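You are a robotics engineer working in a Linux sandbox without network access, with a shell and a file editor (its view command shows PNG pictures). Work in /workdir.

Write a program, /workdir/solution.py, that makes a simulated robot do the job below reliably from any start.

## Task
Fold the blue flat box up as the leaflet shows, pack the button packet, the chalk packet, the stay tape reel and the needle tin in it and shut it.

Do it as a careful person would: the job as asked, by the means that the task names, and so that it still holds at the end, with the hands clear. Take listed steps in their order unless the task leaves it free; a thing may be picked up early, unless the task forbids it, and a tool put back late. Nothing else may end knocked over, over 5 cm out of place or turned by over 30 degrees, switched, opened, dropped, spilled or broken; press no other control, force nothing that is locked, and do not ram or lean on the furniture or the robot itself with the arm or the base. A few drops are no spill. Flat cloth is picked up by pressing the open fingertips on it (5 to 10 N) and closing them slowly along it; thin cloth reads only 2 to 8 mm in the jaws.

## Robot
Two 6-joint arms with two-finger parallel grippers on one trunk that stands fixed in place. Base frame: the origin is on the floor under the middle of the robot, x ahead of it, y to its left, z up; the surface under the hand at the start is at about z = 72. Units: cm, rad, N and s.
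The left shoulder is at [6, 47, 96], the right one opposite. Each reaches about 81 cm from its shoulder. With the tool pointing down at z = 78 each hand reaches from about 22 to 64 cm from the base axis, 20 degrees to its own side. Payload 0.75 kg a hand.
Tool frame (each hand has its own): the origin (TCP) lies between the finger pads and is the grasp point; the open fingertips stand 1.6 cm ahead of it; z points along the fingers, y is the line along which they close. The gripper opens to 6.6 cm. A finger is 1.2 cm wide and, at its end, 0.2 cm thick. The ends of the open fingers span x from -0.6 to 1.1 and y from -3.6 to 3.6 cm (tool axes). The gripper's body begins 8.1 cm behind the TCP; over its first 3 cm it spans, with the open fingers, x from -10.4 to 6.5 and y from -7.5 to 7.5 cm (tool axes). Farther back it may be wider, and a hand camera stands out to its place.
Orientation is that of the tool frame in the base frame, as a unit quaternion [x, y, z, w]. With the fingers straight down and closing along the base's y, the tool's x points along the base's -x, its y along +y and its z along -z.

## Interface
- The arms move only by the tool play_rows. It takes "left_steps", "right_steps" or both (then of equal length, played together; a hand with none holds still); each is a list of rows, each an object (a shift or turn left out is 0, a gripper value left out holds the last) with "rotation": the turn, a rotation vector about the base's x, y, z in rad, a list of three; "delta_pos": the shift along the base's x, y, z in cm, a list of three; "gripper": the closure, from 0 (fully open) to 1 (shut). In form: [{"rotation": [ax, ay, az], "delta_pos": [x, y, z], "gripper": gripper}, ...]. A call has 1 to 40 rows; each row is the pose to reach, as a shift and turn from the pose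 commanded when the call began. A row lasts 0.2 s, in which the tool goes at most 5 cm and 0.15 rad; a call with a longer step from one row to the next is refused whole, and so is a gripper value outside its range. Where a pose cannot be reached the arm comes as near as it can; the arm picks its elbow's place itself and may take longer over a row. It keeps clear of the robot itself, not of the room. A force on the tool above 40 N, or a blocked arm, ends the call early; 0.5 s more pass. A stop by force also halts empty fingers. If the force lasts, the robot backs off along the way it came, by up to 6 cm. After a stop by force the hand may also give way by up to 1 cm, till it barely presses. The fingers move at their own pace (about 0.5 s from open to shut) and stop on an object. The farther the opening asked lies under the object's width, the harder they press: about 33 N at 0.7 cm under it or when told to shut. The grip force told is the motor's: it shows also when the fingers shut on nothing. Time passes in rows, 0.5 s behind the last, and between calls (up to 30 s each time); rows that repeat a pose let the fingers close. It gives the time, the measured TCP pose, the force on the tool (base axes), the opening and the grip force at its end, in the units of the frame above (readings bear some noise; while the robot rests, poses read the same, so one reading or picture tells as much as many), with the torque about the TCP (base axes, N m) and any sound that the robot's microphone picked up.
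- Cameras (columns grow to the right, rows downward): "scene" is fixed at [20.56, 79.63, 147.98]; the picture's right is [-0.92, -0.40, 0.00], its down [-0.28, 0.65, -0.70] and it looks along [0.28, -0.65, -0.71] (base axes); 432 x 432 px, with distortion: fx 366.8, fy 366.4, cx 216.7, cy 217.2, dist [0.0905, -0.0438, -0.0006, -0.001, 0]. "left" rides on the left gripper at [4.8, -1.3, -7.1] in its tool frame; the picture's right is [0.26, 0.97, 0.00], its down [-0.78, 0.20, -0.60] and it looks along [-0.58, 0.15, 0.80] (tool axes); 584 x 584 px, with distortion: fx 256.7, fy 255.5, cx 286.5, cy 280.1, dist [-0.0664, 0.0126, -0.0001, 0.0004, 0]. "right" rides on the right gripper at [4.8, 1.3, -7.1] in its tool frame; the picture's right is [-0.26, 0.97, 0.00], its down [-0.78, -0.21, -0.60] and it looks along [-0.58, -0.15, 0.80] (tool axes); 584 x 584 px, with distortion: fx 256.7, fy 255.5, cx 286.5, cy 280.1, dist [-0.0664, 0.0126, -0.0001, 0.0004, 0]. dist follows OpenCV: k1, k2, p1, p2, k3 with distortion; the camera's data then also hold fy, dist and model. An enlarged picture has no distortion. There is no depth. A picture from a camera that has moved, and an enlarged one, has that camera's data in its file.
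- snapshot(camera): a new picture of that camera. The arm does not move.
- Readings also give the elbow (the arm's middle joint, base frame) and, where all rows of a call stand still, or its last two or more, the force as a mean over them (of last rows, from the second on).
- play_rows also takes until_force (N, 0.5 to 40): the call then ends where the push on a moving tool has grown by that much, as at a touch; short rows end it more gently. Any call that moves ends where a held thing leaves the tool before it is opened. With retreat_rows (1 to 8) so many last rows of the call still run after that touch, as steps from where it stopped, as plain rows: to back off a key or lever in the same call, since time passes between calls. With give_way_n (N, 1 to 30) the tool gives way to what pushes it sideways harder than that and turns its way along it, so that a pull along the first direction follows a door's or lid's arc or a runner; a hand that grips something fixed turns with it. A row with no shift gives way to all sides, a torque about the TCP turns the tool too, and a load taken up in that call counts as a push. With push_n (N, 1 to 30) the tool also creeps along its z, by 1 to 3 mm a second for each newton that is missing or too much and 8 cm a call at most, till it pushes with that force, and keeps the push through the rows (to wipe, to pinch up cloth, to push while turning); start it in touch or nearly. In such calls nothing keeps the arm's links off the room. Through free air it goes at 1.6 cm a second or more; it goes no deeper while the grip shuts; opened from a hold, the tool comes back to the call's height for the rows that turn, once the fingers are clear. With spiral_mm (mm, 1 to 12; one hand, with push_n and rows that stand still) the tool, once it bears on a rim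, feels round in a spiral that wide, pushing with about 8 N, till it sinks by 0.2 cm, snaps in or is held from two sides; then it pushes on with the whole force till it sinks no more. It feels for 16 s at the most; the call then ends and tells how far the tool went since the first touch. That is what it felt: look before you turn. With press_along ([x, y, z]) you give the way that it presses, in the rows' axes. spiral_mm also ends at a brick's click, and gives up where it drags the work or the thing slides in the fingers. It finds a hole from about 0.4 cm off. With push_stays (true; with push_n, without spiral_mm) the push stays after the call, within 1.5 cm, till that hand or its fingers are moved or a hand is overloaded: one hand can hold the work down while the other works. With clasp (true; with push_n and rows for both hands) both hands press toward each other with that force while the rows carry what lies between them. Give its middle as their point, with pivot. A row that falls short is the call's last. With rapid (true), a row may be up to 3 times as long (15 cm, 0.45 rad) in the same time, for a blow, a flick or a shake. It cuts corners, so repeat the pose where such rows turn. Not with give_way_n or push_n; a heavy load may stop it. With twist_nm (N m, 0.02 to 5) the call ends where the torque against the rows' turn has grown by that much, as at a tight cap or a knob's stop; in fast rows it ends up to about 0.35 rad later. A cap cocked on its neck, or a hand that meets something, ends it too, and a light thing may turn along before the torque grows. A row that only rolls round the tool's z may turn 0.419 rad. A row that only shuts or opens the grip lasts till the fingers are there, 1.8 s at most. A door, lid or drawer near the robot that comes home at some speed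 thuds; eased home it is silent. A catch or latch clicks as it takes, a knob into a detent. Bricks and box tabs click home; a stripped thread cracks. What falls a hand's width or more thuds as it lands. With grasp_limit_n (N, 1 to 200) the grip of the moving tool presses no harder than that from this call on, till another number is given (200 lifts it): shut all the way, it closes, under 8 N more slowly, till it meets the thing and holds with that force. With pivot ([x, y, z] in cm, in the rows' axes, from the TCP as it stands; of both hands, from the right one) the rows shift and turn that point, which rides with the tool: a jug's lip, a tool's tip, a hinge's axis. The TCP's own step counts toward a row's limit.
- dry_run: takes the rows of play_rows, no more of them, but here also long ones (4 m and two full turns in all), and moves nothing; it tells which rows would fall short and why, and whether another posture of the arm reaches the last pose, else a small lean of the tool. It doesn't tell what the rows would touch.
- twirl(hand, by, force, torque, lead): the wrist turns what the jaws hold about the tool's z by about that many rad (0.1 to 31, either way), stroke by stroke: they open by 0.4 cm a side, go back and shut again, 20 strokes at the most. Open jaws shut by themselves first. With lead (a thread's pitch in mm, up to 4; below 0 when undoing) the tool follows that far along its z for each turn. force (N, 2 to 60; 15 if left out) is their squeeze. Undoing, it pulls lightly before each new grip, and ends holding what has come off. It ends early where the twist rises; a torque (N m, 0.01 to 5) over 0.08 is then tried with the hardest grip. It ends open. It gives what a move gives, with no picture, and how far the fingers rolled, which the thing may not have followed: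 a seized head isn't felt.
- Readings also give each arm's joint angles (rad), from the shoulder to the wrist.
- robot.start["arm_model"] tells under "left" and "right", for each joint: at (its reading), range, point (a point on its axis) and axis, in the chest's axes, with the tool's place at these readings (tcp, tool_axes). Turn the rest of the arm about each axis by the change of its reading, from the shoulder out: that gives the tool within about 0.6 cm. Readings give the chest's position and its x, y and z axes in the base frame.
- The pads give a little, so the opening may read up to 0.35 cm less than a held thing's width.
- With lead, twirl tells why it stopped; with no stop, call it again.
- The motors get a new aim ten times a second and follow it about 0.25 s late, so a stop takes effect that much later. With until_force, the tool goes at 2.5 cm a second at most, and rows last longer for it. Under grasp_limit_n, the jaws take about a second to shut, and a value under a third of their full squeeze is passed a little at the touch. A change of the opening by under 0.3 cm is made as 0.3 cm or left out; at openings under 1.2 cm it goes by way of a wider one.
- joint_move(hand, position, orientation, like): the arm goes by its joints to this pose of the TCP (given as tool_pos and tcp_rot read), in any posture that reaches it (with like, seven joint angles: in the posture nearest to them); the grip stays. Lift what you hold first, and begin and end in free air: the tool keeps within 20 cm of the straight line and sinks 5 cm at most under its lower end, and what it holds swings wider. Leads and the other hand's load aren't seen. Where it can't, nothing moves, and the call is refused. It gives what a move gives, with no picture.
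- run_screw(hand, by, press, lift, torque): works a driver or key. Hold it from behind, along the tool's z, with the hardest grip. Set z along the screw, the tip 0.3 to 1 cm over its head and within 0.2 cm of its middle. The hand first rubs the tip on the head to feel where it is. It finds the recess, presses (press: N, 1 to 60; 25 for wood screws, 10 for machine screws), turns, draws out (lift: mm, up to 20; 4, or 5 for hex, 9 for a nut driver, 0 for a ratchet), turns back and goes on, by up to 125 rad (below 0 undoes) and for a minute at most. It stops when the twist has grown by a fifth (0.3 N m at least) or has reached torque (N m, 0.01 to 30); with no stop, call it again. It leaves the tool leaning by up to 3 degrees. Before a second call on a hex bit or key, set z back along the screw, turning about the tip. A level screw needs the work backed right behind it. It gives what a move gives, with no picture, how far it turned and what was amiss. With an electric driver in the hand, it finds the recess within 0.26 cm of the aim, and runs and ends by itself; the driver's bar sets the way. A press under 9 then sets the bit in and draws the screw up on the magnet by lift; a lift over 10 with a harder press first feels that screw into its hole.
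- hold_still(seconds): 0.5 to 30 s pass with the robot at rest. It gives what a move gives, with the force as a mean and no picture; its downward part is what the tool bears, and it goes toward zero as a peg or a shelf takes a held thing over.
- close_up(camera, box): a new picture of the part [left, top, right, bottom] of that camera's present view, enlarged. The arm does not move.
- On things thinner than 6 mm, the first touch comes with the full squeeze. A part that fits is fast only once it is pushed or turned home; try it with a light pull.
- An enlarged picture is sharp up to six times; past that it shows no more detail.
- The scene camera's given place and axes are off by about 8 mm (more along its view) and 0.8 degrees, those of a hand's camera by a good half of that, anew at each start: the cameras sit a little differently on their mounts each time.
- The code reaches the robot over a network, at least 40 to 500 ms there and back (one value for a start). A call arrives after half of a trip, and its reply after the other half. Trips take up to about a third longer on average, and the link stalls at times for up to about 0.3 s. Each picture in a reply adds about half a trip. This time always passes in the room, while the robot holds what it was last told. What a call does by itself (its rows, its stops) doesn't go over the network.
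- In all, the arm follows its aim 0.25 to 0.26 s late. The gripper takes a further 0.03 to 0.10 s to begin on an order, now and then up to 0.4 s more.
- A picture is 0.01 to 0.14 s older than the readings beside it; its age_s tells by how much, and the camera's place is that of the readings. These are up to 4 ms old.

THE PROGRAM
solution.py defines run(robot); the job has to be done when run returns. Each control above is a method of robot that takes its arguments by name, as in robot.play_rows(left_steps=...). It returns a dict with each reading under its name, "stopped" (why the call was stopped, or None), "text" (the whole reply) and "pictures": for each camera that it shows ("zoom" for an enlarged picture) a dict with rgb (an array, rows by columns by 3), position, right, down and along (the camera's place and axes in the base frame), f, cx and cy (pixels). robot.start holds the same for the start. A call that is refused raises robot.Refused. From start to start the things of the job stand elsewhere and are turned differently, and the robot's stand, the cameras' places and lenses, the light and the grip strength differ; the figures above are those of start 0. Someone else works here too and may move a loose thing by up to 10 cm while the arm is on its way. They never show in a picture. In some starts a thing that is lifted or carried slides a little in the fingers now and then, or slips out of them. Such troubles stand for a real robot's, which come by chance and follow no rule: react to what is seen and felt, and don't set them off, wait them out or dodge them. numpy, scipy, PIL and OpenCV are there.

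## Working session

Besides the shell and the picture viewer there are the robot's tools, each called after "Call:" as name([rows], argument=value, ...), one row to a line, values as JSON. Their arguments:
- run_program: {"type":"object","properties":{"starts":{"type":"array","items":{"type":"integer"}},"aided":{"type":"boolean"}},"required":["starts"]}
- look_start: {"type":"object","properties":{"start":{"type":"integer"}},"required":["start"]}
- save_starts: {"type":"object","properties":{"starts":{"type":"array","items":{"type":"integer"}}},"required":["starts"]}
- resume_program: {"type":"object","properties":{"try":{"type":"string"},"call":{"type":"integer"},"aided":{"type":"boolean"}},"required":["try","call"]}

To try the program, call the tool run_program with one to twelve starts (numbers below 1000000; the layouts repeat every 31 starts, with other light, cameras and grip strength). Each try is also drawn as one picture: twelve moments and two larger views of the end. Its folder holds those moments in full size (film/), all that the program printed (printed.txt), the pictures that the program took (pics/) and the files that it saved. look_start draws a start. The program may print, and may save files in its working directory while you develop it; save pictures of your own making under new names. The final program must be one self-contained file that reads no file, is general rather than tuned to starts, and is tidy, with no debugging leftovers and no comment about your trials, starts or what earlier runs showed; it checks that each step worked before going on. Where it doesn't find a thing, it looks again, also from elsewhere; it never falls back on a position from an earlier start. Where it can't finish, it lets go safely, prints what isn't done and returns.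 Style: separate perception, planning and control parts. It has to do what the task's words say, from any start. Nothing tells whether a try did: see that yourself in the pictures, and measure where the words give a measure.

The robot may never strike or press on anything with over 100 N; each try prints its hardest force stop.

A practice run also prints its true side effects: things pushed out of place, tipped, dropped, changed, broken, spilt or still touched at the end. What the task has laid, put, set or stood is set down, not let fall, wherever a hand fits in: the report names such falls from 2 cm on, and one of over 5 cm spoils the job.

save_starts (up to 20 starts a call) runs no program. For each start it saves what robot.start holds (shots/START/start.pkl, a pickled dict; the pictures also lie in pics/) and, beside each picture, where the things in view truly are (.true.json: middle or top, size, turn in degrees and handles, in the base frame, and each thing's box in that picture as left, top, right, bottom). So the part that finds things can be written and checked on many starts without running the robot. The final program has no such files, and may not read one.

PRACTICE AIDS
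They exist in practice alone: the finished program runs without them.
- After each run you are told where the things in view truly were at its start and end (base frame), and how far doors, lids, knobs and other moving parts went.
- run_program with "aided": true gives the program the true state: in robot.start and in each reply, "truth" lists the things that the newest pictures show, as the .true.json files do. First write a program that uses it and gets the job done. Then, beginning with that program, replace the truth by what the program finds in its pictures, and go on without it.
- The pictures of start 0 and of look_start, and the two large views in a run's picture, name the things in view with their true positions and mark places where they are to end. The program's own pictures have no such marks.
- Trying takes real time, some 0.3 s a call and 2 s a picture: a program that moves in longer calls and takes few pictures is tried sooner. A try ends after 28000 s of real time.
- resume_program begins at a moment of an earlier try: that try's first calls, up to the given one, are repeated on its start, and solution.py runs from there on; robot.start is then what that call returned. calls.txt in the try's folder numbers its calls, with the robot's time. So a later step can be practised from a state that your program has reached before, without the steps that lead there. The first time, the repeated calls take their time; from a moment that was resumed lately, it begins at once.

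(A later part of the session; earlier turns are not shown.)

```bash
cd /workdir; cat src/a_base.py src/b_carton.py src/c_robot.py src/h_reach.py
```

```text
import copy

import cv2
import numpy as np
from scipy.spatial.transform import Rotation

# ---------------------------------------------------------------- geometry

EX, EY, EZ = np.eye(3)


def unit(v):
    v = np.asarray(v, float)
    return v / np.linalg.norm(v)


def turn(rotvec):
    return cv2.Rodrigues(np.asarray(rotvec, float))[0]


def turn_deg(axis, degrees):
    return turn(unit(axis) * np.radians(degrees))


def rotvec_of(matrix):
    return Rotation.from_matrix(matrix).as_rotvec()


def sind(degrees):
    return np.sin(np.radians(degrees))


def cosd(degrees):
    return np.cos(np.radians(degrees))


def wrap_deg(degrees):
    return (degrees + 180.0) % 360.0 - 180.0


def axes_from(z, y):
    """The frame with this z whose y is as near as may be to the given one."""
    z = unit(z)
    y = unit(np.asarray(y, float) - z * np.dot(y, z))
    return np.column_stack([np.cross(y, z), y, z])


class Pose:
    """A rigid placement: position p and axes R."""

    def __init__(self, p=(0, 0, 0), R=None):
        self.p = np.array(p, float)
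        self.R = np.eye(3) if R is None else np.array(R, float)

    def __matmul__(self, other):
        return Pose(self.p + self.R @ other.p, self.R @ other.R)

    def __call__(self, points):
        return np.asarray(points, float) @ self.R.T + self.p

    def inverse(self):
        return Pose(-self.R.T @ self.p, self.R.T)

    def shifted(self, shift):
        return Pose(self.p + shift, self.R)

    def toward(self, other, share):
        spin = turn(share * rotvec_of(other.R @ self.R.T))
        return Pose(self.p + share * (other.p - self.p), spin @ self.R)

    @property
    def yaw(self):
        return np.degrees(np.arctan2(self.R[1, 0], self.R[0, 0]))

    @staticmethod
    def about(point, rotvec):
        R = turn(rotvec)
        return Pose(point - R @ point, R)


def anticlockwise(polygon):
    polygon = np.array(polygon, float)
    return polygon if cv2.contourArea(np.float32(polygon), True) > 0 else polygon[::-1]


def inside_polygon(points, polygon):
    """Which of the 2D points lie in the convex, counter-clockwise polygon, as depth inside it."""
    along = np.roll(polygon, -1, 0) - polygon
    inward = np.column_stack([-along[:, 1], along[:, 0]]) / np.linalg.norm(along, axis=1)[:, None]
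    return (points @ inward.T - (polygon * inward).sum(1)).min(1)


def pose_gap(a, b):
    """Distance in cm, with a degree of turn counting as a millimetre."""
    return float(np.hypot(np.linalg.norm(a.p - b.p), 0.1 * np.degrees(np.linalg.norm(rotvec_of(a.R @ b.R.T)))))


def densified(poses, step):
    """The way through the poses, less the first, in steps of at most so many cm and a matching turn."""
    path = []
    for a, b in zip(poses, poses[1:]):
        angle = np.linalg.norm(rotvec_of(a.R @ b.R.T))
        count = int(max(np.linalg.norm(b.p - a.p) / step, angle / min(0.12, 0.12 * step))) + 1
        path += [a.toward(b, share) for share in np.arange(1, count + 1) / count]
    return path


# ---------------------------------------------------------------- the carton's design

TABLE_Z = 72.0
CARD = 0.3


class Panel:
    """One stiff piece of the blank, in the blank's flat coordinates (x across, y toward the lid)."""

    def __init__(self, parent, hinge, out, outline):
        self.parent = parent
        self.hinge = np.array([*hinge, 0.0])
        self.out = np.array([*out, 0.0])
        self.axis = np.cross(self.out, EZ)
        self.outline = anticlockwise(outline)
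        self.length = float((self.outline @ self.out[:2]).max() - self.hinge @ self.out)


def mirrored(points, sign):
    return [(sign * x, y) for x, y in points]


def both_halves(points):
    return list(points) + mirrored(points, -1)[::-1]


def design_panels():
    panels = {
        "floor": Panel(None, (0, 0), (0, 1), both_halves([(9.15, -7.4), (9.15, 7.4)])),
        "front wall": Panel("floor", (0, -7.4), (0, -1), both_halves([(9.2, -12.1), (9.2, -7.4)])),
        "wall top": Panel("front wall", (0, -12.1), (0, -1), both_halves([(8.8, -12.8), (8.8, -12.1)])),
        "inner wall": Panel("wall top", (0, -12.8), (0, -1), both_halves([(8.55, -17.27), (8.83, -12.8)])),
        "back wall": Panel("floor", (0, 7.4), (0, 1), both_halves([(9.15, 7.4), (9.15, 12.1)])),
        "lid": Panel("back wall", (0, 12.1), (0, 1), both_halves([(8.75, 12.1), (8.75, 25.85)])),
        "lid flap": Panel("lid", (0, 25.85), (0, 1), both_halves([(8.2, 25.85), (7.15, 29.85)])),
    }
    for name, s in (("left", -1), ("right", 1)):
        panels[name + " side"] = Panel("floor", (s * 9.15, 0), (s, 0), mirrored(
            [(9.15, -7.05), (13.85, -7.05), (13.85, 7.05), (9.15, 7.05)], s))
        panels[name + " front ear"] = Panel(name + " side", (s * 11.55, -7.05), (0, -1), mirrored(
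            [(9.45, -7.05), (9.45, -13.05), (12.7, -13.05), (13.7, -11.0), (13.7, -7.05)], s))
        panels[name + " back ear"] = Panel(name + " side", (s * 11.55, 7.05), (0, 1), mirrored(
            [(9.5, 7.05), (13.7, 7.05), (13.7, 10.5), (12.7, 12.45), (9.5, 12.45)], s))
        panels[name + " lid wing"] = Panel("lid", (s * 8.7, 19.0), (s, 0), mirrored(
            [(8.7, 12.7), (9.4, 12.8), (10.2, 13.3), (11.0, 14.2), (11.8, 15.4), (12.6, 17.0),
             (12.6, 23.7), (8.7, 25.2)], s))
    return panels


PANELS = design_panels()
FOLDS = [name for name in PANELS if name != "floor"]
TAB_SPAN = (3.2, 6.85)
SLOTS = [np.array(mirrored([(3.2, -6.95), (6.85, -6.95), (6.85, -6.5), (3.2, -6.5)], s)) for s in (-1, 1)]


def lineage(name):
    """The creases between the floor and this panel."""
    return [] if name == "floor" else lineage(PANELS[name].parent) + [name]


def hinge_frame(name, along=0.0):
    """In flat coordinates: origin on the crease, x out over the panel, z out of its inner face."""
    panel = PANELS[name]
    return Pose(panel.hinge + along * panel.axis, np.column_stack([panel.out, -panel.axis, EZ]))


class Carton:
    """Where the carton is (pose of its floor's mid-plane) and how far each crease is folded."""

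    def __init__(self, pose, angles=None):
        self.pose = pose
        self.angles = {name: 0.0 for name in FOLDS}
        self.angles.update(angles or {})

    @staticmethod
    def on_table(x, y, yaw, angles=None):
        return Carton(Pose([x, y, TABLE_Z + CARD / 2], turn_deg(EZ, yaw)), angles)

    def changed(self, angles=None, pose=None):
        return Carton(pose or self.pose, {**self.angles, **(angles or {})})

    def placements(self):
        """For each panel, the pose that takes its flat coordinates to the base frame."""
        placed = {"floor": self.pose}
        for name in FOLDS:
            panel = PANELS[name]
            placed[name] = placed[panel.parent] @ Pose.about(panel.hinge, panel.axis * np.radians(self.angles[name]))
        return placed

    def crease(self, name, along=0.0):
        """The crease's frame in the base frame, as it rides on the parent panel."""
        return self.placements()[PANELS[name].parent] @ hinge_frame(name, along)

    def corners(self):
        placed = self.placements()
        return {name: placed[name](np.pad(PANELS[name].outline, ((0, 0), (0, 1)))) for name in PANELS}


# ---------------------------------------------------------------- the robot's design

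JOINTS = [0, 1, 3, 4, 5, 6]
FULL_OPENING = 6.6
TIP_X, TIP_Z = 0.3, 1.6
FINGER_SECTIONS = [(TIP_Z, -0.2, 0.8, 0.2), (-2.5, -1.1, 1.9, 1.7), (-6.6, -1.8, 3.2, 3.3)]


def finger_corners(opening, side):
    """Corners of one wedge-shaped finger in the tool frame, from the tip back."""
    return np.array([[x, side * (opening / 2 + out), z] for z, low, high, thick in FINGER_SECTIONS
                     for x, out in ((high, 0), (low, 0), (low, thick), (high, thick))])


def spin(axis, angles):
    """Turns about the y (1) or z (2) axis for an array of angles."""
    a, b = (axis + 1) % 3, (axis + 2) % 3
    R = np.zeros(np.shape(angles) + (3, 3))
    R[..., axis, axis] = 1
    R[..., a, a] = R[..., b, b] = np.cos(angles)
    R[..., b, a] = np.sin(angles)
    R[..., a, b] = -R[..., b, a]
    return R


class Linkage:
    """An arm with a swivel, two pitch joints and a roll-pitch-roll wrist."""

    def __init__(self, model, chest):
        points, at = np.array(model["point"])[JOINTS], np.array(model["at"])[JOINTS]
        self.low, self.high = np.array(model["range"])[JOINTS].T
        self.sense = np.sign(model["axis"][0][2])
        self.shoulder = points[1] + chest
        self.upper = (spin(2, self.sense * at[0]) @ spin(1, at[1])).T @ (points[2] - points[1]) * [1, 0, 1]
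        self.fore = np.linalg.norm(points[4] - points[2])
        self.hand = np.linalg.norm(model["tcp"] - points[4])

    def chain(self, q):
        """The tool's pose, with a point on each joint's axis and that axis."""
        R, point, points, axes = np.eye(3), self.shoulder, [], []
        links = [0 * EZ, self.upper, self.fore * EZ, 0 * EZ, 0 * EZ, self.hand * EZ]
        for angle, axis, link in zip(q, self.sense * np.outer([1, 0, 0, 1, 0, 1], EZ) + np.outer(
                [0, 1, 1, 0, 1, 0], EY), links):
            points.append(point)
            axes.append(R @ axis)
            R = R @ turn(axis * angle)
            point = point + R @ link
        return Pose(point, R), np.array(points), np.array(axes)

    def tool(self, q):
        return self.chain(q)[0]

    def solve(self, p, R):
        """Joint angles for arrays of poses (elbow up, wrist bent forward) and the spare reach in cm."""
        span = p - self.hand * R[..., 2] - self.shoulder
        far, upper = np.linalg.norm(span, axis=-1), np.linalg.norm(self.upper)
        bearing = np.arctan2(span[..., 1], span[..., 0])
        slope = np.arctan2(np.hypot(span[..., 0], span[..., 1]), span[..., 2])
        rise = np.arccos(np.clip((upper ** 2 + far ** 2 - self.fore ** 2) / (2 * upper * far), -1, 1))
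        fall = np.arccos(np.clip((self.fore ** 2 + far ** 2 - upper ** 2) / (2 * self.fore * far), -1, 1))
        pitch = slope - rise - np.arctan2(self.upper[0], self.upper[2])
        M = np.swapaxes(spin(2, bearing) @ spin(1, slope + fall), -1, -2) @ R
        q = np.stack([self.sense * bearing, pitch, slope + fall - pitch,
                      self.sense * np.arctan2(M[..., 1, 2], M[..., 0, 2]),
                      np.arccos(np.clip(M[..., 2, 2], -1, 1)),
                      self.sense * np.arctan2(M[..., 2, 1], -M[..., 2, 0])], -1)
        return q, upper + self.fore - far

    @staticmethod
    def flipped(q):
        """The other wrist posture for the same pose."""
        q = q * [1, 1, 1, 1, -1, 1] + [0, 0, 0, np.pi, 0, np.pi]
        return (q + np.pi) % (2 * np.pi) - np.pi

    def nearest(self, q, like):
        """Of the postures equal to q, the one nearest to like; rolls may come out past their limits."""
        options = [like + (option - like + np.pi) % (2 * np.pi) - np.pi for option in (q, self.flipped(q))]
        first = np.abs(options[0] - like).sum(-1) <= np.abs(options[1] - like).sum(-1)
        return np.where(first[..., None], *options)

    def track(self, p, R, start):
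        """Joint angles along paths (second last axis of p), carried on from the start posture."""
        q, spare = self.solve(p, R)
        for step in range(q.shape[-2]):
            q[..., step, :] = start = self.nearest(q[..., step, :], start)
        return q, spare

    def slack(self, q):
        return np.minimum(q - self.low, self.high - q).min(-1)


# ---------------------------------------------------------------- planning: what an arm can do, and where

PLATFORM_FRONT, PLATFORM_TOP = 17.5, 84.0
HAND_POINTS = np.array([[x, y, z] for x in (-3, 3) for y in (-7.5, 7.5) for z in (-8.1, -11)]
                       + [[-10.4, y, z] for y in (-2.3, 2.3) for z in (-8.1, -12)] + [[6.5, 0, -7]]
                       + [[x, y, -20] for x in (-4, 4) for y in (-4, 4)])


def stacked(poses):
    return np.array([pose.p for pose in poses]), np.array([pose.R for pose in poses])


def tool_at(tip, z, y):
    """The tool pose with the middle between the fingertips at this point."""
    R = axes_from(z, y)
    return Pose(tip - R @ [TIP_X, 0, TIP_Z], R)


class Room:
    """What the hands and the carton have to keep clear of."""

    def __init__(self):
        self.far = 62.0

    def clearance(self, p, R):
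        """For tool poses, the least room left round the hand's body, in cm."""
        points = p[..., None, :] + np.einsum("...ij,nj->...ni", R, HAND_POINTS)
        x, z = points[..., 0], points[..., 2]
        gaps = [z - TABLE_Z + 1.5, np.maximum(x - PLATFORM_FRONT, z - PLATFORM_TOP),
                self.far - x + 0.25 * (z - TABLE_Z)]
        return np.min(gaps, (0, -1))


def path_merit(linkage, room, p, R):
    """For paths (second last axis of p): the joints along the better wrist posture, and an ease from 1 down.

    Below 0 the path is out of reach, runs into a joint's limit or the room, or spins the wrist too fast.
    """
    first = linkage.solve(p[..., 0, :], R[..., 0, :, :])[0]
    clear = room.clearance(p, R).min(-1) / 3.0
    options = []
    for start in (first, linkage.flipped(first)):
        q, spare = linkage.track(p, R, start)
        jerk = np.abs(np.diff(q, axis=-2, prepend=q[..., :1, :])).max((-1, -2))
        terms = [clear, (spare.min(-1) - 1.0) / 7.0, (linkage.slack(q).min(-1) - 0.08) / 0.4, (0.75 - jerk) / 0.5]
        options.append((q, np.minimum(np.min(terms, 0), 1.0) - 0.03 * np.abs(q[..., 3]).mean(-1)))
    (q0, ease0), (q1, ease1) = options
    return np.where((ease0 >= ease1)[..., None, None], q0, q1), np.maximum(ease0, ease1)


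def view_poses(mount, target, distance, slopes):
    """Tool poses from which the hand camera has the target just above the fingertips."""
    sight_in_tool = unit(mount.R @ [0, -0.22, 1])
    poses = []
    for slope in slopes:
        for bearing in np.arange(0, 360, 45 if slope < 80 else 120):
            sight = -np.array([cosd(slope) * cosd(bearing), cosd(slope) * sind(bearing), sind(slope)])
            for roll in np.arange(0, 360, 45):
                R = axes_from(sight, [cosd(roll), sind(roll), 0]) @ axes_from(sight_in_tool, EY).T
                if R[2, 2] < -0.55:
                    poses.append(Pose(target - distance * sight - R @ mount.p, R))
    return poses


def reachable_views(linkage, room, poses, floor):
    """Those of the poses that are easy to reach and keep the fingers above this height, with their joints."""
    p, R = stacked(poses)
    q, ease = path_merit(linkage, room, p[:, None], R[:, None])
    good = np.flatnonzero((ease > 0.3) & (p[:, 2] > floor) & (np.abs(q[:, 0, 3]) < 1.9))
    return [poses[i] for i in good], q[good, 0]


def calibration_postures(linkage, room, mount, target, start, count):
    """Postures that show the target and differ from each other as much as may be, in a handy order."""
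    _, options = reachable_views(linkage, room, view_poses(mount, target, 28, (50, 70)), TABLE_Z + 12)
    options = options[np.abs(options[:, 5]) < 2.4]
    chosen, weights = [start], np.array([2, 2, 2, 1, 2, 0.7])
    for _ in range(min(count, len(options))):
        gaps = np.min([np.linalg.norm((options - q) * weights, axis=1) for q in chosen], 0)
        chosen.append(options[gaps.argmax()])
    return sorted(chosen[1:], key=lambda q: q[3] + 0.3 * q[5])


def telling_view(tracker, room, hand, template, start, folds, floor, taken=()):
    """The posture from which the hand camera tells most about these folds and the carton's place."""
    carton, mount = tracker.carton, tracker.mount(hand)
    corners = carton.corners()
    target = np.mean([corners[name].mean(0) for name in ["floor", *folds]], 0)
    poses, options = reachable_views(tracker.linkages[hand], room, view_poses(mount, target, 27, (52, 68)), floor)
    if not poses:
        return None
    nearby = np.argsort(np.abs(options - start).sum(1))[:24]
    placed, merits = carton.placements(), []
    for index in nearby:
        camera = poses[index] @ mount
        chosen, points, _, _ = visible_rim(carton, camera.p)
        pixels = template.project(points, camera)
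        seen = template.in_view(pixels, 10) & (sample(template.fingers, pixels[None], 1.0)[0] < 0.1)
        merit = np.log(seen.sum() + 5.0) - 0.12 * np.abs(options[index] - start).sum()
        for name in folds:
            swing = np.cross(placed[name].R @ PANELS[name].axis, points - placed[name](PANELS[name].hinge))
            motion = np.linalg.norm(template.project(points + 0.02 * swing, camera) - pixels, axis=1)
            merit += 0.5 * np.log((motion ** 2)[seen & RIM_MOVED_BY[chosen, FOLDS.index(name)]].sum() + 1) / len(folds)
        merits.append(merit - sum(3 * np.exp(-np.linalg.norm(camera.p - eye) / 12) for eye in taken))
    return options[nearby[np.argmax(merits)]]
```

```bash
cd /workdir; cat src/k_arm.py src/m_bench.py
```

```text
# ---------------------------------------------------------------- control: the arms

class Trouble(Exception):
    """A step did not work out."""


class Body:
    """The link to the robot, with its latest readings."""

    def __init__(self, robot):
        self.robot, self.readings = robot, dict(robot.start)

    def call(self, control, **arguments):
        try:
            reply = getattr(self.robot, control)(**arguments)
        except self.robot.Refused as refusal:
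            raise Trouble(f"{control} was refused: {refusal}") from None
        self.readings.update(reply)
        return reply

    def joints(self, hand):
        return np.array(self.readings[hand + "_joint angles"])[JOINTS]

    def read_pose(self, hand):
        return Pose(self.readings[hand + "_tool_pos"],
                    Rotation.from_quat(self.readings[hand + "_tcp_rot"]).as_matrix())

    def picture(self, camera, data):
        return Picture(camera, data, None if camera == "scene" else self.joints(camera))


class Arm:
    """One arm, driven in true poses: the tracker's joint offsets are taken out of every command."""

    def __init__(self, body, tracker, hand):
        self.body, self.tracker, self.hand = body, tracker, hand
        self.linkage = tracker.linkages[hand]

    @property
    def joints(self):
        return self.body.joints(self.hand) + self.tracker.offsets(self.hand)

    @property
    def pose(self):
        as_read = self.linkage.tool(self.body.joints(self.hand))
        return self.linkage.tool(self.joints) @ as_read.inverse() @ self.body.read_pose(self.hand)

    @property
    def opening(self):
        return self.body.readings[self.hand + "_grip_width"]

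    @property
    def force(self):
        return np.array(self.body.readings[self.hand + "_wrist_force"])

    def play(self, poses, openings=None, **options):
        """Pass through the poses, one to a row, starting from where the tool is; False if stopped early."""
        joints, _ = self.linkage.track(np.array([pose.p for pose in poses]), np.array([pose.R for pose in poses]),
                                       self.joints)
        aims = [self.linkage.tool(q - self.tracker.offsets(self.hand)) for q in joints]
        openings = np.broadcast_to(np.nan if openings is None else openings, len(aims))
        anchor = self.body.read_pose(self.hand)
        for first in range(0, len(aims), 40):
            rows = []
            for aim, opening in zip(aims[first:first + 40], openings[first:]):
                rows.append({"delta_pos": (aim.p - anchor.p).tolist(),
                             "rotation": rotvec_of(aim.R @ anchor.R.T).tolist()})
                if np.isfinite(opening):
                    rows[-1]["gripper"] = float(np.clip(1 - opening / FULL_OPENING, 0, 1))
            if self.body.call("play_rows", **{self.hand + "_steps": rows}, **options)["stopped"]:
                return False
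            anchor = aim
        return True

    def glide(self, *poses, step=2.0, opening=None, rest=1, **options):
        """Go straight from pose to pose, at most step cm to a row."""
        path = densified([self.pose, *poses], step)
        return self.play(path + path[-1:] * rest, opening, **options)

    def settle(self, pose, within=0.12, tries=4):
        """Take out what the soft joints leave of a move."""
        for _ in range(tries):
            if pose_gap(self.pose, pose) < within:
                break
            self.glide(pose)

    def press(self, newtons, most=1.2):
        """Sink in small steps till the tool bears about this hard on what is under it."""
        while most > 0 and self.force[2] < newtons - 3:
            step = min(0.3, (newtons - self.force[2]) / 50)
            most -= step
            self.play([self.pose.shifted(-step * EZ)])
        return most > 0

    def grip(self, opening, **options):
        return self.play([self.pose], opening, **options)

    def swing(self, joints):
        """Go through free air to a posture."""
        as_read = joints - self.tracker.offsets(self.hand)
        pose = self.linkage.tool(as_read)
        reply = self.body.call("joint_move", hand=self.hand, position=pose.p.tolist(),
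                               orientation=Rotation.from_matrix(pose.R).as_quat().tolist(),
                               like=np.insert(as_read, 2, 0.0).tolist())
        return not reply["stopped"]

    def snapshot(self):
        picture = self.body.picture(self.hand, self.body.call("snapshot", camera=self.hand)["pictures"][self.hand])
        picture.hide_fingers(self.tracker.mount(self.hand), self.opening, 6)
        return picture


# ---------------------------------------------------------------- control: looking and getting about

class Bench:
    """The two arms at the table, with all that is known of it."""

    def __init__(self, robot):
        self.body = body = Body(robot)
        self.first = {name: body.picture(name, data) for name, data in robot.start["pictures"].items()}
        hands = ("left", "right")
        chest = np.array(robot.start["chest position"])
        self.tracker = Tracker({hand: Linkage(robot.start["arm_model"][hand], chest) for hand in hands},
                               {hand: body.read_pose(hand).inverse() @ self.first[hand].pose for hand in hands})
        self.arms = {hand: Arm(body, self.tracker, hand) for hand in hands}
        self.left, self.right = self.arms.values()
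        self.room = Room()
        for hand in hands:
            self.first[hand].hide_fingers(self.tracker.mount(hand), FULL_OPENING, 20)

    @property
    def carton(self):
        return self.tracker.carton

    def ceiling(self):
        """The height at which the fingers pass over everything on the table."""
        return max(TABLE_Z + 9, max(corners[:, 2].max() for corners in self.carton.corners().values()) + 4.5)

    def swing_is_clear(self, arm, start, end):
        poses = [arm.linkage.tool(q) for q in np.linspace(start, end, 14)[1:-1]]
        p, R = stacked(poses)
        lowest = (p[:, None] + np.einsum("nij,mj->nmi", R, HAND_POINTS))[..., 2].min()
        floor = min(self.ceiling(), arm.linkage.tool(start).p[2], arm.linkage.tool(end).p[2]) - 1.0
        return self.room.clearance(p, R).min() > 1 and min(p[:, 2].min(), lowest + 2) > floor

    def travel(self, arm, joints):
        """Take the hand through free air to a posture, higher up if the straight swing is not clear."""
        start = arm.joints
        route = [joints]
        for rise in (0.2, 0.4, 0.6):
            if all(self.swing_is_clear(arm, a, b) for a, b in zip([start] + route, route)):
                break
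            route = [(start + joints) / 2 - [0, rise, 0, 0, 0, 0], joints]
        for posture in route:
            if not arm.swing(posture):
                raise Trouble("the arm met something on its way")

    def scene_picture(self):
        """An enlarged picture of the carton from the fixed camera."""
        whole = self.first["scene"]
        pixels = whole.project(np.vstack(list(self.carton.corners().values())), self.tracker.camera(whole)[0])
        size = min(np.ptp(pixels, axis=0).max() + 30, whole.size.min() - 1)
        corner = np.clip((pixels.min(0) + pixels.max(0) - size) / 2, 0, whole.size - 1 - size)
        reply = self.body.call("close_up", camera="scene", box=[int(v) for v in (*corner, *(corner + size))])
        return self.body.picture("scene", reply["pictures"]["zoom"])

    def calibrate(self, arm, count):
        """Learn an arm's errors from pictures of the carton out of several postures."""
        target = self.carton.pose([0, 3, 0])
        pictures = []
        for posture in calibration_postures(arm.linkage, self.room, self.tracker.mount(arm.hand), target,
                                            arm.joints, count):
            self.travel(arm, posture)
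            pictures.append(arm.snapshot())
        self.tracker.fit_fingertips(arm.hand, pictures)
        for picture in pictures:
            picture.hide_fingers(self.tracker.mount(arm.hand), FULL_OPENING, 6)
        return pictures

    def find_blank(self):
        guesses = blank_guesses(self.tracker, [self.first["scene"], self.first["left"]])
        self.tracker.carton = guesses[0]
        pictures = self.calibrate(self.left, 7) + [self.scene_picture()]
        self.tracker.fit(pictures, (40, 40, 30, 30, 20, 20, 14, 10, 7, 5, 3, 3))
        self.tracker.expect(self.carton, 0.02, 0.1, {})
        return self.tracker.agreement(pictures)

    def look(self, arm=None):
        """Bring the carton's state up to date; gives the share of its rim that was found."""
        arm = arm or self.left
        loose = [name for name in FOLDS if self.tracker.doubt(name) > 4]
        posture = telling_view(self.tracker, self.room, arm.hand, self.first[arm.hand], arm.joints, loose,
                               self.ceiling())
        self.travel(arm, posture)
        return follow_carton(self.tracker, [arm.snapshot()])
```

```bash
cd /workdir; cat dev/dev.py dev/common.py dev/x.py; cat mk.py sheet.py
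```

```text
import pickle, time, base64, zlib, traceback
np.set_printoptions(precision=2, suppress=True, linewidth=170)
LOG=open('log.txt','w'); TRUTH={}; FRESH=[]; NV=[0]
def log(*a):
    print(*a,file=LOG); LOG.flush()
def short(n): return n.replace('blue flat box','').strip() or 'box'
ABBR={n:''.join(w[0] for w in n.split()).upper() for n in FOLDS}; ABBR['lid']='LID'; ABBR['lid flap']='FLAP'
_call=Body.call
def _logged(self,control,**a):
    r=_call(self,control,**a)
    if r.get('truth'):
        FRESH[:]=[short(t['name']) for t in r['truth']]
        for t in r['truth']: TRUTH[short(t['name'])]=t
    extra=[l[:130] for l in r['text'].split('\n') if not l.startswith(('left_','right_','chest','clock','left joints','right joints','stops so far')) and 'as much as was asked' not in l]
    if control in('play_rows','joint_move','hold_still') and (extra or r['stopped']): log('   !',self.robot._n-1,control,r['stopped'] or '',[e for e in extra if not r['stopped'] or r['stopped'][:20] not in e])
    return r
Body.call=_logged
def fmt(angles): return ' '.join(f'{ABBR[n]}={v:.0f}' for n,v in angles.items() if abs(v)>1.5)
def truth_line():
    if 'box' not in TRUTH: return ''
    b=TRUTH['box']; return f"T({b['centre'][0]},{b['centre'][1]},{b['yaw']:.0f}{' tilt %d'%b['tilt'] if b['tilt'] else ''}) "+fmt({n:TRUTH[n]['now'] for n in FOLDS if n in FRESH and 'now' in TRUTH[n]})
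def est(B,tag=''):
    c=B.carton; log(f"#{B.body.robot._n-1} {tag} E({c.pose.p[0]:.1f},{c.pose.p[1]:.1f},{c.pose.yaw:.1f}) {fmt(c.angles)} | {truth_line()}")
def state(B,arm,tag,frame,aim=None):
    p=frame.inverse()@arm.pose; s=''
    if aim is not None: s=f'err {frame.R.T@(arm.pose.p-aim.p)} {np.degrees(frame.R.T@rotvec_of(arm.pose.R@aim.R.T)).round(1)}'
    log(f"#{B.body.robot._n-1} {tag} tip {p([TIP_X,0,TIP_Z])} {s} F {(frame.R.T@arm.force).round(0)} w {arm.opening} g {B.body.readings[arm.hand+'_grip_force']:.0f} | {truth_line()}")
def draw(pic,cam,carton):
    im=pic.rgb.copy(); ch,pts,J,e=edge_evidence(pic,cam,carton,3)
    for uv,m in zip(pic.project(pts,cam),e): cv2.circle(im,tuple(int(v) for v in uv*16),16,(255,255,0) if abs(m)<2.5 else (255,0,0),-1,cv2.LINE_AA,4)
    return im
def save(im,tag):
    NV[0]+=1; cv2.imwrite(f'v_{NV[0]:03d}_{tag}.jpg',im[...,::-1])
_follow=follow_carton; LOOKS=[]
def follow_carton(tracker,pictures,*a,**k):
    before=copy.copy(tracker); share=_follow(tracker,pictures,*a,**k)
    if DRAW:
        for p in pictures: save(draw(p,tracker.camera(p)[0],tracker.carton),'fit')
    return share
DRAW=False
def peek(B,point,size=28,tag='peek'):
    w=B.first['scene']; cam=B.tracker.camera(w)[0]; uv=w.project(np.array(point,float),cam); h=size/2*w.focal[0]/np.linalg.norm(point-cam.p)
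    c=np.clip(uv-h,0,w.size-1-2*h); r=B.body.call('close_up',camera='scene',box=[int(v) for v in(*c,*(c+2*h))]); save(r['pictures']['zoom']['rgb'],tag)
def handpic(B,arm,tag='hand'): save(B.body.call('snapshot',camera=arm.hand)['pictures'][arm.hand]['rgb'],tag)
def checkpoint(B,name,extra=None):
    B.body.call('hold_still',seconds=0.5); n=B.body.robot._n-1
    t=B.tracker; pose=lambda p:(p.p,p.R)
    d=dict(errors=t.errors,cov=t.cov,carton=(pose(t.carton.pose),t.carton.angles),truth=TRUTH,fresh=FRESH,room=B.room.__dict__,extra=extra,readings={k:v for k,v in B.body.readings.items() if k.startswith(('left_','right_'))},start=B.start)
    pickle.dump(d,open(f'ck_{name}_{n+OFFSET[0]}.pkl','wb')); log('checkpoint',name,n+OFFSET[0])
OFFSET=[0]
class Shim:
    def __init__(s,robot,start): s.__dict__.update(_r=robot,start=start)
    def __getattr__(s,k): return getattr(s._r,k)
def begin(robot,cls=None):
    cls=cls or Bench
    if not globals().get('CK'):
        B=cls(robot); B.start={k:v for k,v in robot.start.items() if k!='truth'}
        B.start['pictures']={k:{**v,'rgb':np.zeros_like(v['rgb'])} for k,v in B.start['pictures'].items()}
        for t in robot.start.get('truth',[]): TRUTH[short(t['name'])]=t; FRESH.append(short(t['name']))
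        return B
    d=pickle.loads(zlib.decompress(base64.b64decode(CK))); B=cls(Shim(robot,d['start'])); B.start=d['start']; B.body.readings.update(d['readings'])
    t=B.tracker; t.errors=d['errors']; t.cov=d['cov']; t.carton=Carton(Pose(*d['carton'][0]),d['carton'][1]); TRUTH.update(d['truth']); FRESH[:]=d['fresh']; B.room.__dict__.update(d['room']); B.extra=d['extra']
    OFFSET[0]=CKN-(robot._n-1)
    return B
def run(robot):
    t0=time.time(); B=begin(robot,globals().get('Job'))
    try: experiment(B)
    except Exception: log(traceback.format_exc())
    log(f"end #{robot._n-1} clock {B.body.readings['clock']} real {time.time()-t0:.0f}")
def approach(B,arm,path,back=6.0):
    hover=path[0].shifted(-back*path[0].R[:,2]); top=hover.shifted(EZ*max(0,B.ceiling()-hover.p[2]))
    full=densified([top,top,hover,*path],2.0); q,ease=path_merit(arm.linkage,B.room,*stacked(full)); return hover,q,ease
def best(B,arm,paths,back=6.0):
    o=[approach(B,arm,p,back) for p in paths]; i=int(np.argmax([e-0.02*np.abs(q[0]-arm.joints).sum() for h,q,e in o])); log('  ease',[round(float(e),2) for h,q,e in o]) if o[i][2]<.5 else 0
    if o[i][2]<-.1: raise Trouble('no path')
    B.travel(arm,o[i][1][0]); arm.hover=o[i][0]; return i
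def dirs(t): return np.array([cosd(t),0,sind(t)]),np.array([-sind(t),0,cosd(t)])
def pry_pose(C,a,lean,w,flip,lift=0.0):
    e,up=dirs(lean)
    return C@tool_at(np.array([-a,0,.15+lift])+e*w/2,-up,flip*e)
def pry_plan(L,a,th0,lean0,lean1):
    def ws(th,lean):
        E=L*np.array([cosd(th),sind(th)])-[-a,.15]
        return E@[cosd(lean),sind(lean)]+.15*sind(th-lean),E@[-sind(lean),cosd(lean)]
    s0=ws(th0,lean0)[1]; out=[]
    for lean in np.linspace(lean0,lean1,int(abs(lean1-lean0)/3)+2):
        ths=np.arange(th0,min(lean+90,181),.25); th=ths[np.argmin([abs(ws(t,lean)[1]-s0) for t in ths])]; out.append((lean,th,ws(th,lean)[0]))
    return s0,out
def leave(B,arm,back=5):
    p=arm.pose.shifted(-back*arm.pose.R[:,2]); arm.glide(p,p.shifted(EZ*max(.5,B.ceiling()+1-p.p[2])))
def relook(B,moved,shift=1,yaw=4,spread=15,pose=None):
    B.tracker.expect(B.carton.changed(moved,pose),shift,yaw,{n:spread for n in moved}); s=B.look(); est(B,f'look {s:.2f}')
def rest_of(peak): return float(np.interp(peak,[0,16,21,50,92,112,133,143,159,180],[0,0,5,22,45,57,68,76,90,108]))
def pry(B,name,lean1,a=.6,L=None,push=26,squeeze=15,parts=1,along=0,th0=None,moved=None,pk=False,look=True,C=None,bias=.2):
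    arm=B.left; c=B.carton; C=C or c.crease(name,along); L=L or PANELS[name].length; th0=c.angles[name] if th0 is None else th0
    lean0=-np.degrees(.3/(a+L*cosd(th0)))
    s0,pl=pry_plan(L,a,th0,lean0,lean1); log(f'PRY {name} s0 {s0:.2f}')
    paths=[[pry_pose(C,a,l,w,f) for l,t,w in pl] for f in(1,-1)]; f=(1,-1)[best(B,arm,paths)]; path=paths[f<0]; w=pl[0][2]+.45; out=C.R[:,0]
    T=lambda tag: tips(B,arm,C,f,tag,name)
    above=pry_pose(C,a,lean0+1,w,f,.4); arm.glide(above,opening=w,grasp_limit_n=200); arm.settle(above,.15,2)
    arm.play([above.shifted(-.7*EZ)]*2); arm.press(push-5)
    arm.play([arm.pose],arm.opening-1.8,grasp_limit_n=5)
    for k in range(5):
        if (C.R.T@B.body.readings['left_wrist_torque'])[1]<.12: break
        p=arm.pose; arm.play([Pose.about(p([TIP_X,-f*arm.opening/2,TIP_Z]),C.R[:,1]*np.radians(.8))@p])
    T(f'down {k}')
    da=arm.opening-pl[0][2]; off=arm.pose.p-path[0].p
    path=[p.shifted(off-out*np.interp(l,[lean0,12,40],[0,1.5,1.9])-EZ*np.interp(l,[lean0,12,40],[0,.4,1.1])) for p,(l,t,w) in zip(path,pl)]
    for n,idx in enumerate(np.array_split(np.arange(1,len(pl)),parts)):
        if n: path=[p.shifted(arm.pose.p-path[idx[0]-1].p) for p in path]
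        arm.play([path[i] for i in idx],grasp_limit_n=squeeze); T(f'th {pl[idx[-1]][1]:.0f} w {pl[idx[-1]][2]+da:.1f}')
        if B.body.readings['left_grip_force']<2: break
    peak=pl[idx[-1]][1]
    if pk: peek(B,C.p+3*EZ,24)
    e=f*arm.pose.R[:,1]; wn=arm.opening; wo=min(6.6,wn+1.6)
    p=arm.pose.shifted(1.8*EZ+1.2*out); p2=p.shifted(e*(wo-wn)/2)
    arm.play([p.toward(p2,k) for k in(0,.5,1,1)],wo,grasp_limit_n=200); leave(B,arm)
    if look: relook(B,moved or {name:max(th0,rest_of(peak))})
def tips(B,arm,C,f,tag,name):
    p=C.inverse()@arm.pose; w=arm.opening; z=p.R[:,2]
    log(f"#{B.body.robot._n-1} {tag} lean {np.degrees(np.arctan2(z[0],-z[2])):.1f} in {p([TIP_X,-f*w/2,TIP_Z])[[0,2]]} out {p([TIP_X,f*w/2,TIP_Z])[[0,2]]} F {(C.R.T@arm.force).round(0)} M {(C.R.T@B.body.readings['left_wrist_torque'])[1]:.2f} w {w} g {B.body.readings['left_grip_force']:.0f} | {truth_line()}")
def pinch_pose(C,L,th,tool,depth,f,off=0.,lift=0.):
    d,n=dirs(tool); return C@tool_at(L*dirs(th)[0]-depth*d+off*n+lift*EZ,-d,-f*n)
def pinch_fold(B,name,peak,depth=1.7,lift=.3,along=0,low=45,parts=3,L=None,th0=None,C=None,look=True,moved=None,pk=False,then=None,end=None):
    arm=B.left; c=B.carton; C=C or c.crease(name,along); L=L or PANELS[name].length; th0=c.angles[name] if th0 is None else th0; t1=max(th0,low)
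    w=1.6+depth*np.tan(np.radians(t1-th0))+.4; off=w/2-.8; rest=end or max(rest_of(peak),th0); log(f'PINCH {name} {th0:.0f} w {w:.1f}')
    ths=np.linspace(t1,peak,int((peak-t1)/6)+2)
    paths=[[pinch_pose(C,L,th0,t1,depth,f,off)]+[pinch_pose(C,L,t,t,depth,f,0,lift) for t in ths] for f in(1,-1)]; f=(1,-1)[best(B,arm,paths)]; path=paths[f<0]
    T=lambda tag: tips(B,arm,C,f,tag,name)
    pre=path[0].shifted(-(depth+.8)*path[0].R[:,2]); arm.glide(arm.hover,pre,opening=w); arm.settle(pre,.15,2); arm.glide(path[0],step=1); T('in')
    up=pinch_pose(C,L,t1,t1,depth,f,w/2-.15,lift)
    arm.play([path[0].toward(up,k) for k in(.33,.66,1)]+[up.toward(path[1],k) for k in(.33,.66,1,1,1)],[w]*3+[w*.66,w*.33,0,0,0],grasp_limit_n=200); T('shut')
    for idx in np.array_split(np.arange(2,len(path)),parts): arm.play([path[i] for i in idx]+[path[idx[-1]]]); T(f'th {ths[idx[-1]-1]:.0f}')
    if pk: peek(B,C.p+3*EZ,30)
    back=max(rest,low); arm.play([pinch_pose(C,L,t,t,depth,f,0,lift*k) for t,k in zip(np.linspace(peak,back,int((peak-back)/6)+2)[1:],np.linspace(1,.3,int((peak-back)/6)+1))]); T('back')
    pose=then() if then else None
    arm.play([arm.pose]*3,2.2); leave(B,arm,4)
    if look: relook(B,moved or {name:rest},pose=pose)

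def carry(B,name,x,y,yaw,depth=2.,along=0):
    arm=B.left; c=B.carton; g=c.changed(pose=Carton.on_table(x,y,yaw).pose); th=c.angles[name]; L=PANELS[name].length
    ways=[c.changed(pose=c.pose.toward(g.pose,k)) for k in np.linspace(0,1,int(max(abs(wrap_deg(yaw-c.pose.yaw))/5,np.linalg.norm(c.pose.p-g.pose.p)/1.5))+2)]
    paths=[[pinch_pose(k.crease(name,along),L,th,th,depth,f,0,.15*(k is not ways[0])) for k in ways] for f in(1,-1)]; path=paths[best(B,arm,paths)]
    arm.glide(arm.hover,path[0],opening=2.6); arm.play([path[0]]*3,0,grasp_limit_n=200); arm.play(path[1:]+path[-1:]); arm.play([arm.pose]*3,2.4); leave(B,arm,4)
    relook(B,{},1.5,8,pose=g.pose)
def ear(B,name,peak=150,reach=3.8,depth=1.8,sig=None,parts=3,down=0.,pk=True):
    arm=B.left; c=B.carton; side=PANELS[name].parent; e0=c.angles[name]; s0=c.angles[side]; sig=sig or s0; P=PANELS[name]; sx=np.sign(P.hinge[0])
    def pose(e,s,f,dz=0.):
        pl=c.changed({name:e,side:s}).placements()[name]
        return (pl@tool_at(np.array([sx*(13.7-depth),P.hinge[1]+P.out[1]*reach,0]),[-sx,0,0],[0,0,f])).shifted(dz*EZ)
    es=np.linspace(e0,peak,int((peak-e0)/6)+2); rest=rest_of(peak); log('EAR',name)
    paths=[[pose(e0,s0,f)]+[pose(e,sig,f,-down) for e in es] for f in(1,-1)]; f=(1,-1)[best(B,arm,paths)]; path=paths[f<0]
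    T=lambda tag,aim: state(B,arm,tag,c.pose,aim)
    arm.glide(arm.hover,path[0],opening=2.4); arm.play([path[0]]*3,0,grasp_limit_n=200); arm.glide(path[1],step=.5); T('shut',path[1])
    for idx in np.array_split(np.arange(2,len(path)),parts): arm.play([path[i] for i in idx]+[path[idx[-1]]]); T(f'e {es[idx[-1]-1]:.0f}',path[idx[-1]])
    if pk: peek(B,c.crease(name).p,26)
    arm.play([pose(e,sig+(s0-sig)*k,f) for e,k in zip(np.linspace(peak,rest,12)[1:],np.linspace(0,1,11))]); T('back',pose(rest,s0,f))
    arm.play([arm.pose]*3,2.2); leave(B,arm,4); relook(B,{name:rest,side:s0},1.5,10)

def startup(B):
    B.travel(B.right,B.right.linkage.solve(np.array([30,-42,102.]),axes_from(-EZ,EY))[0])
    log(B.find_blank()); est(B,'found'); checkpoint(B,'found')
DRAW=False
def trial(B,name,N,yaw=0,step=3,a=.7,push=22,tilt=0,top=27,along=0):
    arm=B.left; C=B.carton.crease(name,along); L=4.7; out=C.R[:,0]; w=(a+L)/cosd(yaw); l0=-np.degrees(.3/w)
    def pose(l,w,lift=0,f=1,hand=0):
        R0=turn_deg(EZ,yaw); e,up=dirs(l); t=tool_at(e*w/2,-up,f*e); t=Pose(R=R0@turn_deg(EX,tilt))@t
        t=Pose(R=turn_deg(EY,-hand))@t
        return C@t.shifted([-a,0,.15+lift])
    f=(1,-1)[best(B,arm,[[pose(l0,w,0,f),pose(l0,w,0,f,30)] for f in(1,-1)])]; w+=.4
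    above=pose(l0+1,w,.4,f); arm.glide(above,opening=w,grasp_limit_n=200); arm.settle(above,.15,2)
    arm.play([above.shifted(-.7*EZ)]*2); arm.press(push-4); arm.play([arm.pose],arm.opening-1.8,grasp_limit_n=min(N,5)); M=lambda:(B.body.readings['left_wrist_torque']@(C.R@turn_deg(EZ,yaw))[:,1])
    tip=lambda s:arm.pose([TIP_X,s*f*arm.opening/2,TIP_Z])
    for k in range(5):
        if M()<.12: break
        arm.play([Pose.about(tip(-1),(C.R@turn_deg(EZ,yaw))[:,1]*np.radians(.8))@arm.pose])
    arm.play([arm.pose],grasp_limit_n=N); I=C.inverse()
    tr=[f"N{N} yaw{yaw} step{step} tilt{tilt} | M {M():.2f} in {I(tip(-1))[[0,2]]} out {I(tip(1))[[0,2]]} w {arm.opening} F {(C.R.T@arm.force).round()} th0 {TRUTH[name]['now']}:"]
    p0=arm.pose; piv=tip(-1); w0=arm.opening; l=0
    while l<top:
        ls=np.linspace(l,l+step,int(step/8.4)+2)[1:]; l+=step
        arm.play([(Pose.about(piv,-C.R[:,1]*np.radians(x))@p0).shifted(-.008*x*EZ) for x in ls]); g=B.body.readings['left_grip_force']
        tr.append(f"{l}>{TRUTH[name]['now']:.1f}/g{g:.0f}/{arm.opening-w0:.2f}/{arm.force[2]:.0f}")
        if arm.opening<w0-.7 or TRUTH[name]['now']<l*.5: break
    log(' '.join(tr)); p=arm.pose.shifted(1.2*EZ); arm.play([p,p],6.4,grasp_limit_n=200); leave(B,arm)
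    relook(B,{name:3})
def experiment(B):
    n='left side'
    trial(B,n,7,top=15); trial(B,n,7,35,top=15,a=.3); trial(B,n,4,top=15)
    trial(B,n,8,35,a=.3); trial(B,'right side',8,step=25,top=25)
#!/usr/bin/env python3
"""mk.py experiment.py [run checkpoint] : dev build.  mk.py final : tidy build"""
import sys,glob,zlib,base64,os
src=''.join(open(f).read() for f in sorted(glob.glob('/workdir/src/*.py')))
if sys.argv[1]!='final':
    src+=open('/workdir/dev/dev.py').read()+'\n'+''.join(open(f).read()+'\n' for f in sys.argv[1].split(','))
    if len(sys.argv)>2:
        r=(sys.argv[2].split('s')+['*'])[:2]; f=glob.glob(f'/workdir/runs/{int(r[0]):03d}_start{r[1]}/ck_{sys.argv[3]}_*.pkl')[0]; n=int(f[:-4].split('_')[-1])
        src+=f"\nCK={base64.b64encode(zlib.compress(open(f,'rb').read()))!r}\nCKN={n}\n"; print('resume',f.split('/')[-2],n)
compile(src,'solution.py','exec'); open('/workdir/solution.py','w').write(src)
#!/usr/bin/env python3
"""sheet.py [run-substring] [pattern...] : contact sheet of the pictures of the last (or given) run -> tmp/s.png"""
import sys,glob,os,argparse
from PIL import Image,ImageDraw
ap=argparse.ArgumentParser(); ap.add_argument('-r',default=''); ap.add_argument('-c',type=int,default=3); ap.add_argument('-s',type=int,default=440); ap.add_argument('-o',default='tmp/s.png'); ap.add_argument('-g',type=float,default=1.0); ap.add_argument('-q',action='store_true'); ap.add_argument('pat',nargs='*')
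a=ap.parse_args()
d=sorted([x for x in glob.glob('/workdir/runs/*') if a.r in os.path.basename(x)],key=lambda x:int(os.path.basename(x).split('_')[0]))[-1]
fs=[f for f in sorted(glob.glob(d+'/pics/*.png')) if not os.path.basename(f).startswith('000')]+sorted(glob.glob(d+'/v_*.png'))+sorted(glob.glob(d+'/v_*.jpg'))
if a.pat: fs=[f for f in fs if any(p in os.path.basename(f) for p in a.pat)]
if not a.q and os.path.exists(d+'/log.txt'): print(open(d+'/log.txt').read())
print(d,len(fs))
if fs:
    n=len(fs); c=min(a.c,n); W=Image.new('RGB',(c*a.s,((n+c-1)//c)*a.s))
    for i,f in enumerate(fs):
        im=Image.open(f).convert('RGB').resize((a.s,a.s),Image.LANCZOS)
        if a.g!=1: im=im.point(lambda v:255*(v/255)**a.g)
        ImageDraw.Draw(im).text((3,3),os.path.basename(f)[:-4],fill=(255,255,0)); W.paste(im,((i%c)*a.s,(i//c)*a.s))
    W.save('/workdir/'+a.o)
```

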